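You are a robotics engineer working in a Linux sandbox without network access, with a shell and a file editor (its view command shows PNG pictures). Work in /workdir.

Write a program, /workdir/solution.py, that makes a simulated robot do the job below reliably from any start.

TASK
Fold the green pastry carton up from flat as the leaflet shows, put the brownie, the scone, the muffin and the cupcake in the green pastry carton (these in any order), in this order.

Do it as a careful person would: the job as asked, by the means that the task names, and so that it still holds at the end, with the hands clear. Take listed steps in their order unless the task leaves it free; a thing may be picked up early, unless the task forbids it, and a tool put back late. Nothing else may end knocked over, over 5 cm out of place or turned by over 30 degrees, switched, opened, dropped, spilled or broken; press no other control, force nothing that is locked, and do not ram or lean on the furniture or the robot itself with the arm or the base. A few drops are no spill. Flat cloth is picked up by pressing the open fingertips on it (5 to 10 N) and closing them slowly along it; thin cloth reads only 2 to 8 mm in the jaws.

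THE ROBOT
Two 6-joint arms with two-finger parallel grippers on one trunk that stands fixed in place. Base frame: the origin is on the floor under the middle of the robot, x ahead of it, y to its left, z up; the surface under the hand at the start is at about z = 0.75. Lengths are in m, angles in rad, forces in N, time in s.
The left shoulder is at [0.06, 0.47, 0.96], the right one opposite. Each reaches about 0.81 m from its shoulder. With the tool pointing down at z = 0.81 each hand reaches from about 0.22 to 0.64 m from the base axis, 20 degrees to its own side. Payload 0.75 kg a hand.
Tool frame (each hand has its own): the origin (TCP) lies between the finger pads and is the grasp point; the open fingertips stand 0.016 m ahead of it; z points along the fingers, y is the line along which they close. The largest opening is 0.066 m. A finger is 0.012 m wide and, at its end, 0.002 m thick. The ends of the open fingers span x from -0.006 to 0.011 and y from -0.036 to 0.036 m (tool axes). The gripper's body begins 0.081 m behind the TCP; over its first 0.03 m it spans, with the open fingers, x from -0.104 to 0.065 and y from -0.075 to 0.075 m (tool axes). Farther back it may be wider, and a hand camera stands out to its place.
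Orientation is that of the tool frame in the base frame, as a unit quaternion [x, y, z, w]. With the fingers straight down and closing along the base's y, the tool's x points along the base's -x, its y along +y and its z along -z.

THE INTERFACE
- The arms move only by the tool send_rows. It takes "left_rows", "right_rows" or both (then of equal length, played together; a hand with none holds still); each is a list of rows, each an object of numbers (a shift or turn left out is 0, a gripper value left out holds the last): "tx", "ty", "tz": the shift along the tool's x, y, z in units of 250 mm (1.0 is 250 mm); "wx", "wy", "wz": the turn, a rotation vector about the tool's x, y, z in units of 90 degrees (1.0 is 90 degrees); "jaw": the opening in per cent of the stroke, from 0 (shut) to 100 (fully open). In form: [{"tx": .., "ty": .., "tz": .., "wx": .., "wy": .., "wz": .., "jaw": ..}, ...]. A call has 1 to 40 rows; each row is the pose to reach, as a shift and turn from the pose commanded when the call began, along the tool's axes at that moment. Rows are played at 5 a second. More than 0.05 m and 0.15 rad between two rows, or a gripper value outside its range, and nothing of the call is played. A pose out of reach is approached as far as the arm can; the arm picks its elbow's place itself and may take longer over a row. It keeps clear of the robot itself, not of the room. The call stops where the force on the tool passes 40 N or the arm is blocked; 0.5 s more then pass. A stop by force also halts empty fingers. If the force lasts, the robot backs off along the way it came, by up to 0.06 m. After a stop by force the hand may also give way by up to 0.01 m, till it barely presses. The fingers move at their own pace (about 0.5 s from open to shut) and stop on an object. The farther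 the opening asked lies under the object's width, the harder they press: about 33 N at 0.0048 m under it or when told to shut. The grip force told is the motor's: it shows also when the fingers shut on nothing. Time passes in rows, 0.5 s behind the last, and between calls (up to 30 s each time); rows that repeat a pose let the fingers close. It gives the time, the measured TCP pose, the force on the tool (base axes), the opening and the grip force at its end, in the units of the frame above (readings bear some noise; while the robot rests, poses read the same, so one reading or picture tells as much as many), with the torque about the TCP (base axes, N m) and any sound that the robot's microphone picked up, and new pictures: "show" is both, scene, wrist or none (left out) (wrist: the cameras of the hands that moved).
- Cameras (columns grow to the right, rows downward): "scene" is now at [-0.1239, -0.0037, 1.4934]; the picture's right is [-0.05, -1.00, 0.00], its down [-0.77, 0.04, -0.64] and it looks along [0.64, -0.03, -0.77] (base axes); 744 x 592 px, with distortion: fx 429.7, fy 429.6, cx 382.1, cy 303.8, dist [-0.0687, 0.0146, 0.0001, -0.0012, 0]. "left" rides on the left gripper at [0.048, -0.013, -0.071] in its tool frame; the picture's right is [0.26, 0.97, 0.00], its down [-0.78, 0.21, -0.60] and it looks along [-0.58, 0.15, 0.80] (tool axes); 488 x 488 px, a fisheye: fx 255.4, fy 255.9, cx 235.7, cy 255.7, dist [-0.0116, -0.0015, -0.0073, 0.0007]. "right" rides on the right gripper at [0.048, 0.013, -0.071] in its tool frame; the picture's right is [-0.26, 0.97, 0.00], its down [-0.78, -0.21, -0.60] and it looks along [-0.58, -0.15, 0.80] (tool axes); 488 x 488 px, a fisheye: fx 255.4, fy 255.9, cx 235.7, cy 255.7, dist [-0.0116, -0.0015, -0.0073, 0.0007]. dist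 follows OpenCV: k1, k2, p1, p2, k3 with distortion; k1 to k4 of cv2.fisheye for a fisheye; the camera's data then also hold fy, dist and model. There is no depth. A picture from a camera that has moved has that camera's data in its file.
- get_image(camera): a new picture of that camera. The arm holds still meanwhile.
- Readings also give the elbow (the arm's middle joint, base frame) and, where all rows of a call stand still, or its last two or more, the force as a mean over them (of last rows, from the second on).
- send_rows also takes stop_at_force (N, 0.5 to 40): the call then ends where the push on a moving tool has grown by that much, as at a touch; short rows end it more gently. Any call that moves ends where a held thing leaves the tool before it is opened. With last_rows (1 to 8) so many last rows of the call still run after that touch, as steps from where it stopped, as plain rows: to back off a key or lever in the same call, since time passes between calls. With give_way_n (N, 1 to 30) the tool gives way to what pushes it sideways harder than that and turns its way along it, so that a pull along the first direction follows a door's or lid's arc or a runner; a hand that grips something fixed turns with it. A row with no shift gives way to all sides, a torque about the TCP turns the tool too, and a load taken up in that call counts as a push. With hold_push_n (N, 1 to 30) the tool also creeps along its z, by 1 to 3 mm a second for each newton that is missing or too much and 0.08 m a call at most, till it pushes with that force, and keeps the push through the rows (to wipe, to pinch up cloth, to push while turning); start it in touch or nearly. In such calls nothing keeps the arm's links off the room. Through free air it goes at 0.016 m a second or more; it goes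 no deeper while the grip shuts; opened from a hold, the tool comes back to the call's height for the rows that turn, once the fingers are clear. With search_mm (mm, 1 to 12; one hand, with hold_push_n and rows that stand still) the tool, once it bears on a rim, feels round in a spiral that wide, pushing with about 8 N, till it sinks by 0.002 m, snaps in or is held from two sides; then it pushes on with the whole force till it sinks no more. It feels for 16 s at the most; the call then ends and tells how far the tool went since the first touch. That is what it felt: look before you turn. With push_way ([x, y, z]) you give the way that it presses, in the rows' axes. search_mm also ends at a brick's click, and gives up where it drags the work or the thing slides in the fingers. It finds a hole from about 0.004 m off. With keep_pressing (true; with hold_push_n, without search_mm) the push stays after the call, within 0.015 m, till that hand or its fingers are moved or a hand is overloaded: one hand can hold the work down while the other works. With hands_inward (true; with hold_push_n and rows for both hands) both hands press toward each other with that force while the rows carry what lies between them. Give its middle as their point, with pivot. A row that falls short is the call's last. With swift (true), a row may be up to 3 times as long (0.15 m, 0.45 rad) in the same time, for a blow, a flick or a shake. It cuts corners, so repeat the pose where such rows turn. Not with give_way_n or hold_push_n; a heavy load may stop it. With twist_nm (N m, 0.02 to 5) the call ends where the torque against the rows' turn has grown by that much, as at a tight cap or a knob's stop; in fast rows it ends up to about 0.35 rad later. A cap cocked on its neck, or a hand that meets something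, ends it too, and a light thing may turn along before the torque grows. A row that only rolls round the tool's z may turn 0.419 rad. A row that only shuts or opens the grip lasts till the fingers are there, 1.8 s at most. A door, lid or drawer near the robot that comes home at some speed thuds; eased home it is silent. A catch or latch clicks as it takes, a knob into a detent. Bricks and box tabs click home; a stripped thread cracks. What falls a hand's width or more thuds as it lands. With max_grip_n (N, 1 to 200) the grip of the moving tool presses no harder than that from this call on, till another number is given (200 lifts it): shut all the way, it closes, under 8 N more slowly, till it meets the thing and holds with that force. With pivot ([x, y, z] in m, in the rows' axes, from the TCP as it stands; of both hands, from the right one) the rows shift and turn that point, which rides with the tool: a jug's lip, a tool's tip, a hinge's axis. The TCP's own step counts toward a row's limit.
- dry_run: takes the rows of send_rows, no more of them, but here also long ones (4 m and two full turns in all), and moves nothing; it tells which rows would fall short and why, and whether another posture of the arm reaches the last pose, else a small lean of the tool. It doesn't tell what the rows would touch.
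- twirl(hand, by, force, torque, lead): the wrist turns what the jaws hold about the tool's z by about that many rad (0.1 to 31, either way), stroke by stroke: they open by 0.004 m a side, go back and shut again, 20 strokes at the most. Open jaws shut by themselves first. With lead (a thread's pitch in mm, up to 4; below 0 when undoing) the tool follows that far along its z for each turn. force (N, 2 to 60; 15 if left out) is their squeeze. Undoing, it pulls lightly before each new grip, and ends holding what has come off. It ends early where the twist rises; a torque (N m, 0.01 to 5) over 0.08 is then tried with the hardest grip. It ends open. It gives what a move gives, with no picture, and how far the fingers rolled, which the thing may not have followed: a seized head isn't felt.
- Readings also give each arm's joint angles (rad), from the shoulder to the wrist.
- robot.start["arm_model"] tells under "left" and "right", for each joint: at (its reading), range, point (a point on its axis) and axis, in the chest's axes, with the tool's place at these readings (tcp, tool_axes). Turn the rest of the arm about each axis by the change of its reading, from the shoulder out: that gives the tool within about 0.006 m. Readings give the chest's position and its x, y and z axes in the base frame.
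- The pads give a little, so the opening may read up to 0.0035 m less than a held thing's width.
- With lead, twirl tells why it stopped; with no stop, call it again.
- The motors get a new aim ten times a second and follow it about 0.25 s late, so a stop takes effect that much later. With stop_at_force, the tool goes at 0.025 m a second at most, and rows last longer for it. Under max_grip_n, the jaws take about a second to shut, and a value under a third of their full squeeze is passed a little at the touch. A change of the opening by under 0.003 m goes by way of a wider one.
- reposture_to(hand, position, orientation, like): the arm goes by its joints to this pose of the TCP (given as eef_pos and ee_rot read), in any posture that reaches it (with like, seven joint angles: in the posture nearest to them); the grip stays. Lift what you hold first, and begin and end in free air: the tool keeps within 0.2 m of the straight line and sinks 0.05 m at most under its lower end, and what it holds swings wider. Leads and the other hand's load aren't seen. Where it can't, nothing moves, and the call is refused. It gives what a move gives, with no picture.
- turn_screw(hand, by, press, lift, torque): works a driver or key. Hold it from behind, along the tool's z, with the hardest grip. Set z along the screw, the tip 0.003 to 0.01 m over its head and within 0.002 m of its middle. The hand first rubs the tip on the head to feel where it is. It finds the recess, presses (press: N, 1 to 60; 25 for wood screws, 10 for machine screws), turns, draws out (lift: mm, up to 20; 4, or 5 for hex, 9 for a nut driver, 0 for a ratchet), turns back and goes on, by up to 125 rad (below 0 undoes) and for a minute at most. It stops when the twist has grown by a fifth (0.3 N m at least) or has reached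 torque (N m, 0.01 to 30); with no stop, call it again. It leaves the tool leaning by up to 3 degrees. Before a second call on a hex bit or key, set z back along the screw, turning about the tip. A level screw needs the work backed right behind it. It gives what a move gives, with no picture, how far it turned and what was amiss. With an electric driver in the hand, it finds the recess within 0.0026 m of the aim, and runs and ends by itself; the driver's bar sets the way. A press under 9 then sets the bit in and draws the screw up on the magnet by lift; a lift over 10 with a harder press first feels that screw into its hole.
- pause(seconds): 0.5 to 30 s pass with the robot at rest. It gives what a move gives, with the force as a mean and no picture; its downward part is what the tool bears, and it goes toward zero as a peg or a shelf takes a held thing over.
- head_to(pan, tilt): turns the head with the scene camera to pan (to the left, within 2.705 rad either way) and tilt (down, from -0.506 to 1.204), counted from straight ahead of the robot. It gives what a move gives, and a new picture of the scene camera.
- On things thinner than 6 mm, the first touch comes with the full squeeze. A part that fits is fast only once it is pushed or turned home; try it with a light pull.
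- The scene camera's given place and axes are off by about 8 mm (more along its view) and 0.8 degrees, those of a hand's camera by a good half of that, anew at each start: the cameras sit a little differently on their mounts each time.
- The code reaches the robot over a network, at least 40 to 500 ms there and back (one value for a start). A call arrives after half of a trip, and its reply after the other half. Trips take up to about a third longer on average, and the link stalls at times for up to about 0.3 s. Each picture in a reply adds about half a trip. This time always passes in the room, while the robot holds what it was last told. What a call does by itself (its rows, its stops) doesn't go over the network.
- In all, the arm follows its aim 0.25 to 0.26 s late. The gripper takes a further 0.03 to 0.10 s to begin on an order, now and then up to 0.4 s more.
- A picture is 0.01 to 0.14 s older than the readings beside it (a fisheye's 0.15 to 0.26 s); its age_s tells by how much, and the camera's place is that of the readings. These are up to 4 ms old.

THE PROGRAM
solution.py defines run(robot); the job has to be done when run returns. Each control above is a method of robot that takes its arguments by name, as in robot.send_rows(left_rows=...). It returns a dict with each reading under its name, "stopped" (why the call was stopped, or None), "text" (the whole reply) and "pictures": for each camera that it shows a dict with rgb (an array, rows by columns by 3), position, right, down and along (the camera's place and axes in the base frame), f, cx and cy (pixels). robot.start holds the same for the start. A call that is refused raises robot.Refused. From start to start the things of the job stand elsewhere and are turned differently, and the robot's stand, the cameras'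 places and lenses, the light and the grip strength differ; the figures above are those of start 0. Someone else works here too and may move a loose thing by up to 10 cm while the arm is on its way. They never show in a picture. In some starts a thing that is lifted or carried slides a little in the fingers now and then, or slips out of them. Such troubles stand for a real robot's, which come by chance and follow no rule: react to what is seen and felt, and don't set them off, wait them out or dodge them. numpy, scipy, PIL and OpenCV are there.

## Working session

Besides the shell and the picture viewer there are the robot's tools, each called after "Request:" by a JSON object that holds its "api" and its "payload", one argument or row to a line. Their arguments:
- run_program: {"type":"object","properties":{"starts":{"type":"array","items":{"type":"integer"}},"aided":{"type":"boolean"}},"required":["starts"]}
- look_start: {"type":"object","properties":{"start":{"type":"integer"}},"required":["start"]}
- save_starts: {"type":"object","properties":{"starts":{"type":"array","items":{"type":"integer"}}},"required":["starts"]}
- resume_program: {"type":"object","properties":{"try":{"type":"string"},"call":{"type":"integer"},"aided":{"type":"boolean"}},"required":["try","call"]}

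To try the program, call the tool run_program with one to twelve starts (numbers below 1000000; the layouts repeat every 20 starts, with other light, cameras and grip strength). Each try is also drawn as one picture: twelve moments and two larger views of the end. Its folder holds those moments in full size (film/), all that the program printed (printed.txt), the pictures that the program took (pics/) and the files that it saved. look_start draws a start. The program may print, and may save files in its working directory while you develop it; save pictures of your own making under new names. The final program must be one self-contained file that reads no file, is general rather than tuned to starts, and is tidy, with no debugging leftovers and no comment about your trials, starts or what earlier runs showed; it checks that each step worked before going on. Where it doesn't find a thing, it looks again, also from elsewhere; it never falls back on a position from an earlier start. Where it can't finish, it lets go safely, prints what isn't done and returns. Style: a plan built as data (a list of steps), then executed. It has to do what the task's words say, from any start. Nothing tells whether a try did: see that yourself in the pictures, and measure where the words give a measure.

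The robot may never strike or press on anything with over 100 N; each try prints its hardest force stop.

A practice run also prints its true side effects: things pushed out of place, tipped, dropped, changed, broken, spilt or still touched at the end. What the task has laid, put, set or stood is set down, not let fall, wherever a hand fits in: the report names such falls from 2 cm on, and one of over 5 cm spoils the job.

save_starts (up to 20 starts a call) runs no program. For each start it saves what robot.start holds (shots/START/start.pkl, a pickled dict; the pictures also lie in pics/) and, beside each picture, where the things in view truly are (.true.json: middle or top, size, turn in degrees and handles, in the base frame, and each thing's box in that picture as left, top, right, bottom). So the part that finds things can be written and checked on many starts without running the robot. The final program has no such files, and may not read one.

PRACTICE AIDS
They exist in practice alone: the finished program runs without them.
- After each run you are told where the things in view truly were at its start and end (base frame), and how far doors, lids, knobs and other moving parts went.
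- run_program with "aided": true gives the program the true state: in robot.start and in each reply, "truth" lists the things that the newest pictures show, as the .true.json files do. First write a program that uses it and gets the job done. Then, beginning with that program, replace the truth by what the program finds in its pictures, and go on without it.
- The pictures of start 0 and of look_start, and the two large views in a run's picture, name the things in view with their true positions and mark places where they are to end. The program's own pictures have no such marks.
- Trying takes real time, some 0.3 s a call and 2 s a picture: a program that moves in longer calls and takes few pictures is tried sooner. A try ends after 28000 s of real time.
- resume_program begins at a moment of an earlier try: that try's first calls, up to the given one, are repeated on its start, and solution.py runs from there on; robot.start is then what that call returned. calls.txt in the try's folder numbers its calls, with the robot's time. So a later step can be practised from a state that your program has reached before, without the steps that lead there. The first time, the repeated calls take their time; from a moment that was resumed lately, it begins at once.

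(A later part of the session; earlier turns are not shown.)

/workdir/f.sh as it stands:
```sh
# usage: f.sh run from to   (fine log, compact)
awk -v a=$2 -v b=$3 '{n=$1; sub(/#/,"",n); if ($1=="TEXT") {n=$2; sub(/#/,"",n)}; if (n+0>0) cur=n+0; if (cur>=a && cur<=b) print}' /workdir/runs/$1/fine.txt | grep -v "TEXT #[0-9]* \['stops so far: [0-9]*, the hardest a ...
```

```bash
cd /workdir; ls; wc -l src/*.py; cat build.sh res.sh s.sh g.sh
```

```text
b.sh
build.sh
cal44.pkl
ed.py
f.sh
fake.py
fit12.pkl
g.sh
geo.py
kin.py
l.sh
lib.py
lib1.py
lib2.py
lib3.py
lib4.py
lib5.py
lib6.py
lib6_latch.py
log.txt
mod.py
mont.py
old
pics
res.sh
runs
s.sh
shots
sim.py
sim2.py
solution.py
src
start0
t1.py
t2.py
t3.py
t4.py
t5.py
t6.py
t7.py
t8.py
trk_data.py
trk_rep.py
trk_show.py
trk_test.py
v
vis0.py
   190 src/a_core.py
   202 src/b_arm.py
    62 src/c_carton.py
   181 src/d_vision.py
   231 src/d_wtrack.py
   122 src/d_xpastry.py
   155 src/dev.py
    98 src/e_room.py
   441 src/f_strokes.py
   140 src/f_xpack.py
   570 src/g_job.py
    17 src/x1.py
     9 src/x2.py
     1 src/x3.py
     2 src/xr.py
  2421 total
cd /workdir/src; sh ../b.sh $(ls [a-p]_*.py) dev.py "$@"
# res.sh 047_start0 35 "python body using job"  -> solution.py that goes on from look_0035.pkl
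python3 - "$@" <<'P'
import sys,pickle,base64,glob
run,call,body=sys.argv[1],int(sys.argv[2]),sys.argv[3]
s=pickle.load(open(glob.glob('/workdir/runs/%s/*_%04d.pkl'%(run,call))[0],'rb'))
for k in ('picture','before'): s.pop(k,None)
open('/workdir/src/xr.py','w').write("STATE=%r\n%s\n"%(base64.b64encode(pickle.dumps(s)).decode(),body))
P
sh /workdir/build.sh xr.py
# compact summary of a run's log: s.sh 047_start2 [first line]
python3 - "$@" <<'P'
import sys,re
L=open('/workdir/runs/%s/log.txt'%sys.argv[1]).read().split('\n'); step=''; out=[]; cur=''
for l in L[int(sys.argv[2]) if len(sys.argv)>2 else 0:]:
    if l.startswith('=='):
        step=l; out.append(l); continue
    m=re.match(r'\s+at (\S+) W (\S+) L e(\S+) o(\S+) R e(\S+) o(\S+)(.*)',l)
    if m:
        c,w,le,lo,re_,ro,rest=m.groups(); rest=re.sub(r' fit0.[6-9].','',rest)
        t=('W%s e%s %s'%(w,le,re_) if 'back wall' in step or 'front wall' in step else 'W%s e%s o%s'%((w,le,lo) if 'left' in step else (w,re_,ro)))
        out[-1]+=' -> %s %s%s'%(c,t.replace('-0','0'),rest); continue
    if l.startswith(('  HALT','  TEXT')): out[-1]+=' ['+re.sub(r'left hand: out of reach, approached as far as the arm can: |stopped in |\(left hand\): the |stops so far.*?N','',l.strip())[:70]+']'; continue
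    l=re.sub(r' t\d+','',l).replace('Lever','').replace(' fNone','').replace(' p0','').replace('slack ','s')
    out.append(re.sub(r' az-?\d+','',l))
print('\n'.join(out))
P
# g.sh run from to [w|L|R] : fine log, only calls in touch, shortened
sh /workdir/f.sh $1 $2 $3 220 | grep -v "^ at\|TEXT.*stops so far" | sed -E 's/ t[0-9]+ / /' | case ${4:-w} in w) sed -E 's/ L e([^ ]+) o[^ ]+ R e([^ ]+) o[^ ]+/ e\1 \2/';; L) sed -E 's/ L e/ e/; s/ R e[^ ]+ o[^ ]+//';; R) sed -E 's/ L e[^ ]+ o[^ ]+ R e/ e/';; esac | cut -c1-150
```

```bash
cd /workdir; cat src/g_job.py
```

```text
# ------------------------------------------------------------------ the job

PARKED = {side: Way(vec(330, 520 * sign, 300 if side == "left" else 260), DOWN) for side, sign in SIDE.items()}
STAND_EDGE = 186
CAMERA_SEAT, CAMERA_LOOK = vec(45, -13, -87), vec(-0.32, 0.08, 0.89)
# Turn of the tool, direction and size of its lean, and the camera's distance.
CALIBRATION_VIEWS = ((0, 0, 0, 230), (0, 0, -20, 210), (-60, 90, 25, 220), (-120, 0, 0, 210), (-90, 0, 25, 200),
                     (-90, 90, -25, 210), (-155, 0, 0, 220), (0, 90, 20, 190), (60, 0, -10, 210), (0, 0, 0, 180))


class Unfinished(Exception):
    """A step of the plan cannot be done."""


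class Job:
    """The robot, and what it knows of the table and the carton."""

    def __init__(self, robot):
        self.robot = robot
        self.arms = {side: Arm(robot, side) for side in SIDE}
        self.arm = self.arms["left"]
        self.carton, self.angles, self.room = None, dict.fromkeys(PANELS, 0.0), None
        self.viewed, self.clicks = None, {LEFT: 0, RIGHT: 0}
        self.head, self.head_shift = None, np.zeros(6)
        self.pastries, self.held = {pastry.name: replace(pastry) for pastry in PASTRIES}, None

    def park(self, side):
        arm = self.arms[side]
        if np.linalg.norm(arm.pose(BASE)[0] - PARKED[side].place) < 30:
            return
        try:
            if arm.calibrated:
                return arm.hurry(BASE, PARKED[side])
        except Halt:
            pass
        arm.reposture(BASE, PARKED[side])

    def use(self, side):
        """The arm on a side, calibrated and with the other one out of its way."""
        arm = self.arms[side]
        self.park("left" if side == "right" else "right")
        if not arm.calibrated:
            arm.shift = self.calibrate(arm, sight_finished, vec(0, -40, 20)).origin - self.carton.origin
        self.viewed = self.viewed if arm is self.arm else None
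        return arm

    def find_flat(self):
        """The blank in a picture of the scene camera."""
        for self.head in ((0.0, 0.7), (0.35, 0.8), (-0.2, 0.9)):
            view, cues = self.scene_view()
            blank, score = find_blank(view, cues, Frame(380, 200), (160, 240), range(-60, 61, 3))
            if score > 0.55:
                return view, cues, blank
        raise Unfinished("the flat carton is not to be seen")

    def calibrate(self, arm, sight, target):
        """Looks at the carton from many sides, which tells where the fingertips truly are. Returns its frame."""
        carton, sightings, sign = self.carton, [], SIDE[arm.side]
        for yaw, azimuth, lean, distance in CALIBRATION_VIEWS:
            axes = turn(np.cross(heading(azimuth * sign), UP), lean) @ turn(UP, yaw * sign) @ DOWN
            place = target - axes @ ((CAMERA_LOOK / np.linalg.norm(CAMERA_LOOK) * distance + CAMERA_SEAT) * (1, sign, 1))
            frame = Frame(carton.x, carton.y)
            way = self.room.fit_in(frame, Way(vec(*place[:2], max(place[2], 104)), axes, STROKE), arm.side)
            try:
                arm.hurry(frame, way, hold=2, show="wrist")
            except Halt:
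                continue
            view, cues = self.hand_view(arm)
            fit = sight(view, cues, carton)
            if fit.share > (0.5 if len(sightings) > 4 else 0.42):
                sightings.append(Sighting(view.picture, arm.joints, fit.carton.from_base(fit.view.place),
                                          fit.carton.axes.T @ fit.view.axes))
                carton = fit_arm(arm, sightings, fit.carton)
        if len(sightings) < 4:
            raise Unfinished(f"the {arm.side} hand's camera does not see the carton well")
        arm.calibrated = True
        return carton

    @property
    def shape(self):
        return vec(*self.angles.values())

    def hand_view(self, arm):
        """The picture that came with an arm's last move."""
        picture = arm.reply["pictures"][arm.side]
        view = arm.view(picture, arm.joints)
        cues = Cues(picture, arm.side).hide_front(view, STAND_EDGE + self.room.near)
        if arm.width < STROKE - 6:
            place, axes = arm.pose(BASE)
            for sign in (1, -1):
                cues.hide(view, BASE.to_base(place + finger_points(arm.width, sign) @ axes.T))
        return view, cues

    def scene_view(self):
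        """A picture of the whole table, with the arms out of the way."""
        for side in ("right", "left"):
            self.park(side)
        picture = self.robot.head_to(pan=self.head[0], tilt=self.head[1])["pictures"]["scene"]
        self.viewed = None
        return View(picture).shifted(self.head_shift), Cues(picture)

    def glance(self, su, sv, height):
        """Looks down on one side of the carton, and fits the carton to the picture."""
        facing = {(BACK, 0): -180, (FRONT, 0): 0, (0, LEFT): -90, (0, RIGHT): 90}[su, sv]
        for share in (1, 0.9, 0.8, 0.7, 0.5):
            axes = turn(UP, facing * share) @ DOWN
            way = self.room.fit_in(self.carton, Way(vec(85 * su, 130 * sv, height) - axes @ CAMERA_SEAT, axes, STROKE))
            joints = self.arm.joints_for(self.carton, way)
            if joints is not None and -0.6 < joints[5] * np.sign(-facing) < 2.8:
                break
        self.arm.hurry(self.carton, way, hold=2, show="wrist", grip=FULL_GRIP)
        sight = (*self.hand_view(self.arm), self.carton, self.shape, (su, sv))
        fit = follow_carton(*sight)
        return fit if fit.share > 0.55 else max(fit, follow_carton(*sight, far=True), key=lambda one: one.share)

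    def look(self, su, sv):
        """Brings what is known of the carton up to date. Where it isn't seen well, looks again from elsewhere."""
        if self.viewed == (su, sv):
            return
        for height, enough, from_head in ((200, 0.5, False), (240, 0.45, False), (200, 0.42, True), (220, 0.3, False)):
            if from_head:
                self.relocate(locate(*self.scene_view(), self.carton, [self.shape], 200, range(-60, 61, 3)))
            try:
                fit = self.glance(su, sv, height)
            except Halt:
                continue
            if fit.share > enough:
                moved = np.linalg.norm(fit.carton.origin - self.carton.origin)
                self.angles, self.viewed = dict(zip(PANELS, fit.angles)), (su, sv)
                self.relocate(fit.carton)
                if moved < 45:
                    return
        if self.viewed != (su, sv):
            raise Unfinished("the carton is not to be seen")

    def relocate(self, carton):
        """Notes where the carton now is, with what is in it."""
        for pastry in self.packed():
            pastry.frame = Frame(*carton.to_base(self.carton.from_base(pastry.frame.origin))[:2],
                                 pastry.frame.yaw + carton.yaw - self.carton.yaw)
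        self.carton = carton

    def card(self):
        return [panel_corners(self.shape)]

    def slack(self, stroke, frame=None):
        return self.room.slack(frame or self.carton, stroke.envelope(), (0, 0))[0]

    def perform(self, stroke):
        """Returns whether the stroke ran to its end."""
        self.viewed = None
        stop = stroke.perform(self.arm, self.carton)
        if stop and "robot's body" in stop:
            self.room.near += 8
        return not stop

    def make_room(self, strokes, insist):
        """Returns the stroke that has the most room, or slides the carton to where one has and returns None."""
        strokes = strokes + [replace(stroke, pitch=pitch) for stroke in strokes for pitch in (14, -14)
                             if isinstance(stroke, Lever) and stroke.roll_to > 25]
        best = max(strokes, key=lambda stroke: min(self.slack(stroke), 25) - 0.9 * abs(getattr(stroke, "pitch", 0)))
        walls = [su for su in (FRONT, BACK) if self.angles["wall", su] > 44]
        on_table = self.carton.x - 80 > self.room.back - Room.DEPTH
        if self.slack(best) > (-8 if insist else 2) and (insist or on_table and (not walls or abs(self.carton.yaw) < 12)):
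            return best
        frame = Frame(self.carton.x, self.carton.y, 0 if walls else self.carton.yaw)
        options = [self.room.best_shift(frame, stroke.envelope(), 30, self.card()) for stroke in strokes]
        shift, slack = max(options, key=lambda option: min(option[1], 12) - 0.05 * np.linalg.norm(option[0]))
        if np.linalg.norm(shift) < 6 and abs(frame.yaw - self.carton.yaw) < 4:
            return best
        self.slide(Frame(frame.x + shift[0], frame.y + shift[1], frame.yaw))
        return None

    def slide(self, target):
        """Moves the carton by a wall that stands, or else by its floor."""
        carries = [Carry(target, su, self.angles["wall", su]) for su in (FRONT, BACK) if self.angles["wall", su] > 44]
        carries = [(min(self.slack(carry), self.slack(carry, target), 10), carry) for carry in carries]
        slack, stroke = max(carries, key=lambda pair: pair[0], default=(-100, None))
        if slack < -8:
            target = Frame(target.x, target.y, self.carton.yaw)
            stroke = Drag(target)
        if self.perform(stroke):
            self.relocate(target)

    def let_go(self, arm):
        """Puts back what a hand still holds, then opens it and raises it."""
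        for _ in range(3):
            try:
                if arm.holding and arm.width > 24 and arm.pose(BASE)[0][2] > self.held[0].tips + 14:
                    pastry, yaw, lean = self.held
                    arm.hurry(pastry.ground, pastry.grasp(yaw, lean, lift=max(60, arm.pose(BASE)[0][2] - pastry.tips)))
                    set_down(arm, pastry, yaw, lean, insist=True)
                else:
                    release(arm)
                return
            except Halt:
                continue

    def stand_back(self):
        for side, arm in self.arms.items():
            if arm.holding:
                self.let_go(arm)
            try:
                self.park(side)
            except Halt:
                continue

    def packed(self):
        return [pastry for pastry in self.pastries.values() if pastry.inside]

    def note(self, pastry, frame):
        """Notes where a pastry was seen."""
        u, v, _ = self.carton.from_base(frame.origin)
        pastry.frame, pastry.foot = frame, CARD if abs(u) < 50 and abs(v) < 84 else PLATTER_FLOOR

    def find_pastries(self):
        """Looks at the whole table. A small change in the carton's place is put down to the head's camera."""
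        view, cues = self.scene_view()
        seen = locate(view, cues, self.carton, [FINISHED], 150, range(-45, 46, 3))
        error = self.carton.origin - seen.origin
        if np.linalg.norm(error) < 16 and abs(seen.yaw - self.carton.yaw) < 7:
            view = view.shifted(vec(*error, 0, 0, 0))
        else:
            self.relocate(seen)
        missing = []
        for name, found in spot_all(view, cues, list(self.pastries.values()), self.room).items():
            if found.score > 0.35:
                self.note(self.pastries[name], found.frame)
            else:
                missing.append(name)
        return missing

    def find_close(self, arm, pastry):
        """Finds a pastry in the hand's last picture, and returns by how much it was off."""
        view, cues = self.hand_view(arm)
        image, before = tints(view, cues, pastry.frame), pastry.frame
        for reach in (30, 55):
            found = spot(view, cues, image, pastry, before, reach)
            if found.score > 0.45:
                self.note(pastry, found.frame)
                return np.linalg.norm(found.frame.origin - before.origin)
        raise Halt(f"the {pastry.name} is not where it was")

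    def find_carton_past(self, arm, held):
        """Finds the carton in the picture of a hand that holds a pastry, and returns by how much it was off."""
        view, cues = self.hand_view(arm)
        place, axes = arm.pose(BASE)
        cues.hide(view, BASE.to_base(place + held.hull() * (1.15, 1.15, 1) - UP * held.tips))
        for pastry in self.packed():
            cues.hide(view, pastry.ground.to_base(pastry.hull() + UP * pastry.foot))
        fit, before = sight_finished(view, cues, self.carton, 1.5, 0.3), self.carton
        if fit.share < 0.33:
            return None
        self.relocate(fit.carton)
        return np.linalg.norm(fit.carton.origin - before.origin) + abs(fit.carton.yaw - before.yaw)


# ------------------------------------------------------------------- steps

NAMES = {(BACK, 0): "back", (FRONT, 0): "front", (0, LEFT): "left", (0, RIGHT): "right"}


class Survey:
    text = "find the flat carton"

    def carry_out(self, job):
        view, cues, seen = job.find_flat()
        job.carton, job.room = seen, find_room(view, cues, seen)
        job.carton = job.calibrate(job.arm, sight_blank, np.zeros(3))
        if np.linalg.norm(job.carton.origin - seen.origin) > 35:
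            view, cues, seen = job.find_flat()
        room, (dx, dy, _) = find_room(view, cues, seen), job.carton.origin - seen.origin
        job.head_shift = vec(dx, dy, 0, 0, 0, 0)
        way = Way(vec(0, 0, 50), DOWN)
        read = chain("left", job.arm.joints_for(job.carton, way))
        job.room = Room(room.back + dx, room.left + dy, room.right + dy, job.carton.x - (read[0] + read[1] @ TIP)[0])


class Fold:
    """Looks, and strokes again, until a flap stands as it should."""

    most = 10

    def carry_out(self, job):
        slides, self.history = 0, []
        while True:
            job.look(*self.side)
            if self.done(job, len(self.history)):
                return
            if len(self.history) == self.most or slides > 4:
                raise Unfinished("the flap does not stay up")
            stroke = job.make_room(self.strokes(job.angles, len(self.history)), insist=slides > 2)
            if stroke is None:
                slides += 1
            else:
                self.history.append(job.angles)
                self.perform(job, stroke)
                slides = 0

    def perform(self, job, stroke):
        job.perform(stroke)

    def stalls(self, value, measure):
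        """How many of the last strokes in a row have gained next to nothing."""
        count = 0
        for before in reversed(self.history):
            if value > measure(before) + 2.5:
                break
            count += 1
        return count


class RaiseWall(Fold):
    """A flat wall is first lifted by one of its ears, whose crease is the weaker."""

    most = 16

    def __init__(self, su):
        self.su, self.side, self.text = su, (su, 0), f"raise the {NAMES[su, 0]} wall"

    def done(self, job, tries):
        return job.angles["wall", self.su] > (84 if tries < 12 else 76)

    def strokes(self, angles, tries):
        su, azimuth, wall = self.su, 90 - 90 * self.su, angles["wall", self.su]
        if 8 < wall < 20:
            wall = max(5, wall - 5 * (self.stalls(wall, lambda angles: angles["wall", su]) % 3))
        gap = min(45, 62 - WALL * cos(wall))
        if 11 <= wall < 31:
            return [Lever((su * WALL_HINGE, 0), azimuth, gap, WALL, wall, 37, push=16, spare=3.5, chunk=12)]
        if wall >= 31:
            fold_to = np.interp(gap, (20, 30, 35, 40, 43), (122, 140, 150, 156, 162)) + 0.3 * max(0, wall - 74)
            return [Lever((su * WALL_HINGE, 0), azimuth, gap, WALL, wall, 34, fold_to, push=17, spare=3.5, chunk=11)]
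        ears = {sv: angles["ear", su, sv] for sv in (LEFT, RIGHT)}
        highest = max(ears.values())
        if wall < 5 and highest < min(27, 11 + 3.5 * tries):
            return [Lever((su * 77, sv * EAR_HINGE), 90 * sv, 5, 57, max(ear, 0), 40, grip=5, chunk=18, hover=40)
                    for sv, ear in ears.items() if ear > highest - 5 or tries % 4 == 3]
        return [Lever((su * WALL_HINGE, sv * (EAR_HINGE + 23 * cos(ear))), azimuth, 21, math.hypot(39, 21 * sin(ear)),
                      atan2(21 * sin(ear), 39) + wall, 35, push=18, grip=7, hover=45, chunk=14)
                for sv, ear in ears.items() if ear > highest - 3]


class FoldEar(Fold):
    most = 4

    def __init__(self, su, sv):
        self.su, self.sv, self.side = su, sv, (0, sv)
        self.text = f"fold in the {NAMES[0, sv]} {NAMES[su, 0]} ear"

    def done(self, job, tries):
        return job.angles["ear", self.su, self.sv] > (68 if tries < 3 else 60)

    def strokes(self, angles, tries):
        return [EarSweep(self.su, self.sv)]


def crease_of(angles, sv):
    return angles["top", sv] + angles["inner", sv]


class CreaseInner(Fold):
    def __init__(self, sv):
        self.sv, self.side, self.text = sv, (0, sv), f"crease the {NAMES[0, sv]} inner wall"

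    def done(self, job, tries):
        return crease_of(job.angles, self.sv) > (78 if tries < 7 else 65)

    def strokes(self, angles, tries):
        sv, crease = self.sv, crease_of(angles, self.sv)
        hinge = (0, sv * (OUTER_HINGE + OUTER + TOP))
        if crease < 18 and self.stalls(crease, lambda angles: crease_of(angles, sv)) % 2:
            crease = max(0, crease - 7)
        if crease < 12:
            return [Lever(hinge, 90 * sv, 21, INNER, crease, 36, grip=5, chunk=16, hover=45)]
        if crease < 34:
            return [Lever(hinge, 90 * sv, 21, 42, crease, 26, 80, push=17, grip=5, spare=6)]
        return [Knuckle(hinge, 90 * sv, 27, 42, crease, 18, push=17, spare=5)]


class RaiseOuter(Fold):
    def __init__(self, sv):
        self.sv, self.side, self.text = sv, (0, sv), f"raise the {NAMES[0, sv]} end wall"

    def done(self, job, tries):
        return job.angles["outer", self.sv] > (56 if tries < 4 else 47)

    def strokes(self, angles, tries):
        sv, outer = self.sv, angles["outer", self.sv]
        hinge, length = (0, sv * OUTER_HINGE), 45
        if outer < 17:
            return [Lever(hinge, 90 * sv, 10, length, outer, 46, grip=7, spare=9, hover=60)]
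        gap = min(32, 61 - length * cos(outer))
        return [Lever(hinge, 90 * sv, gap, length, outer, 42, 118, grip=7, hover=60, chunk=11)]


class StandWall(Fold):
    """Folding an ear leaves its wall leaning outward, and the ear too far from the middle."""

    most = 3

    def __init__(self, su, sv):
        self.su, self.side, self.text = su, (0, sv), f"stand the {NAMES[su, 0]} wall upright"

    def done(self, job, tries):
        return job.angles["wall", self.su] > (85 if tries < 2 else 78)

    def strokes(self, angles, tries):
        su = self.su
        return [Lever((su * WALL_HINGE, 0), 90 - 90 * su, 22, WALL, angles["wall", su], 6, 91 + 8 * tries, push=11, spare=8)]


class RollEnd(Fold):
    """The end is locked once both of its tabs have clicked."""

    most = 7

    def __init__(self, sv):
        self.sv, self.side, self.text = sv, (0, sv), f"roll the {NAMES[0, sv]} end over and lock it"

    def closed(self, angles):
        return crease_of(angles, self.sv) > 150 and angles["outer", self.sv] > 78

    def done(self, job, tries):
        if not self.closed(job.angles):
            job.clicks[self.sv] = 0
            if tries:
                for step in (RaiseOuter(self.sv), StandWall(BACK, self.sv), StandWall(FRONT, self.sv)):
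                    step.carry_out(job)
            return False
        return job.clicks[self.sv] >= 2 or sum(map(self.closed, self.history)) >= 4

    def strokes(self, angles, tries):
        if not self.closed(angles):
            return [RollOver(self.sv, angles["outer", self.sv], crease_of(angles, self.sv))]
        return [Squeeze(self.sv) if sum(map(self.closed, self.history)) % 2 else Press(self.sv)]

    def perform(self, job, stroke):
        job.arm.heard = ""
        job.perform(stroke)
        job.clicks[self.sv] += job.arm.heard.count("click")


class BringCarton:
    """Neither hand reaches both the far end of the platter and a carton that stands apart from it."""

    text = "slide the carton up to the platter"

    def carry_out(self, job):
        for _ in range(3):
            missing = job.find_pastries()
            if not missing:
                break
        else:
            raise Unfinished(f"the {missing[0]} is not to be seen")
        loose = [pastry.frame.y + 30 for pastry in job.pastries.values()
                 if not pastry.inside and pastry.frame.y < job.carton.y - 100]
        target = Frame(max(job.room.back - 190, 285 + job.room.near), max([job.room.right] + loose) + 114)
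        for tries in range(4):
            job.look(0, RIGHT)
            u, v, _ = target.from_base(job.carton.origin)
            if abs(u) < 8 and -8 < v < 5 and abs(job.carton.yaw) < 4 or tries == 3:
                return
            job.slide(target)


class Pack:
    """Puts a pastry in the carton, again if it slips or is not found in its place."""

    def __init__(self, name):
        self.name, self.text = name, f"put the {name} in the carton"

    def carry_out(self, job):
        pastry, self.arm = job.pastries[self.name], None
        for tries in range(6):
            if pastry.inside and (tries > 2 or self.in_place(job, pastry)):
                return
            try:
                transfer = self.line_up(job, pastry)
                if transfer:
                    self.bring(job, pastry, transfer)
                elif not pastry.inside:
                    BringCarton().carry_out(job)
            except Halt:
                job.let_go(self.arm)
                job.find_pastries()
        if not pastry.inside:
            raise Unfinished(f"the {self.name} cannot be brought there")

    @staticmethod
    def in_place(job, pastry):
        return min(np.linalg.norm(job.carton.from_base(pastry.frame.origin) - place) for place in PLACES) < 15

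    def line_up(self, job, pastry):
        """Hovers over the pastry till it is seen to be under the hand. Returns the transfer, if there is one."""
        seen = None
        for _ in range(5):
            placed = [other for other in job.packed() if other is not pastry]
            waiting = [pastry] + [other for other in job.pastries.values() if other is not pastry and not other.inside]
            transfer = plan_packing(job.arms, waiting, placed, job.carton, job.room.back, self.arm and self.arm.side)[0]
            if transfer.merit < -4:
                return None
            if seen and seen.side == transfer.side and abs(wrap(seen.pick.yaw - transfer.pick.yaw)) < 45:
                return transfer
            fresh = not job.arms[transfer.side].calibrated
            self.arm = job.use(transfer.side)
            if not fresh:
                hover(self.arm, pastry, transfer.pick.yaw, transfer.lean)
                seen = transfer if job.find_close(self.arm, pastry) < 14 else None
        raise Halt("the pastry does not stay under the hand")

    def bring(self, job, pastry, transfer):
        arm, lean = self.arm, transfer.lean
        others = [other for other in job.pastries.values() if other is not pastry]
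        height = carrying_height(pastry, set_at(pastry, job.carton, transfer.place), others)
        take(arm, pastry, transfer.pick.yaw, lean, height - pastry.foot)
        job.held, pastry.foot, aimed = (replace(pastry), transfer.pick.yaw, lean), PLATTER_FLOOR, False
        for _ in range(6):
            target = set_at(pastry, job.carton, transfer.place)
            put = best_hold(arm, target, lean, job.carton, others, job.room.back, True)
            if put.margin < -5:
                break
            if aimed and set_down(arm, target, put.yaw, lean):
                pastry.frame, pastry.foot = target.frame, CARD
                job.find_close(arm, pastry)
                return
            arm.hurry(target.ground, target.grasp(put.yaw, lean, lift=height - CARD), hold=2, show="wrist")
            check_hold(arm)
            off = job.find_carton_past(arm, pastry)
            aimed, height = off is not None and off < 12, height + 12 * (off is None)
        raise Halt("the place in the carton cannot be reached")


class Inspect:
    text = "check that all pastries are in the carton"

    def carry_out(self, job):
        for _ in range(3):
            job.find_pastries()
            loose = [name for name, pastry in job.pastries.items() if not pastry.inside]
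            if not loose:
                return
            for name in loose:
                Pack(name).carry_out(job)
        raise Unfinished(f"the {loose[0]} does not stay in")


PLAN = [
    Survey(),
    RaiseWall(BACK), RaiseWall(FRONT),
    FoldEar(BACK, LEFT), FoldEar(FRONT, LEFT), FoldEar(BACK, RIGHT), FoldEar(FRONT, RIGHT),
    CreaseInner(RIGHT), RaiseOuter(RIGHT), CreaseInner(LEFT), RaiseOuter(LEFT),
    StandWall(BACK, LEFT), StandWall(FRONT, LEFT), RollEnd(LEFT), RollEnd(RIGHT),
    BringCarton(), Pack("cupcake"), Pack("muffin"), Pack("scone"), Pack("brownie"), Inspect(),
]


def run(robot):
    job = Job(robot)
    for index, step in enumerate(PLAN):
        try:
            step.carry_out(job)
        except (Unfinished, Halt) as trouble:
            job.stand_back()
            print(f"Could not {step.text}: {trouble}.")
            print("Not done: " + "; ".join(later.text for later in PLAN[index:]) + ".")
            return
    print("The carton is folded and the four pastries are in it.")
```

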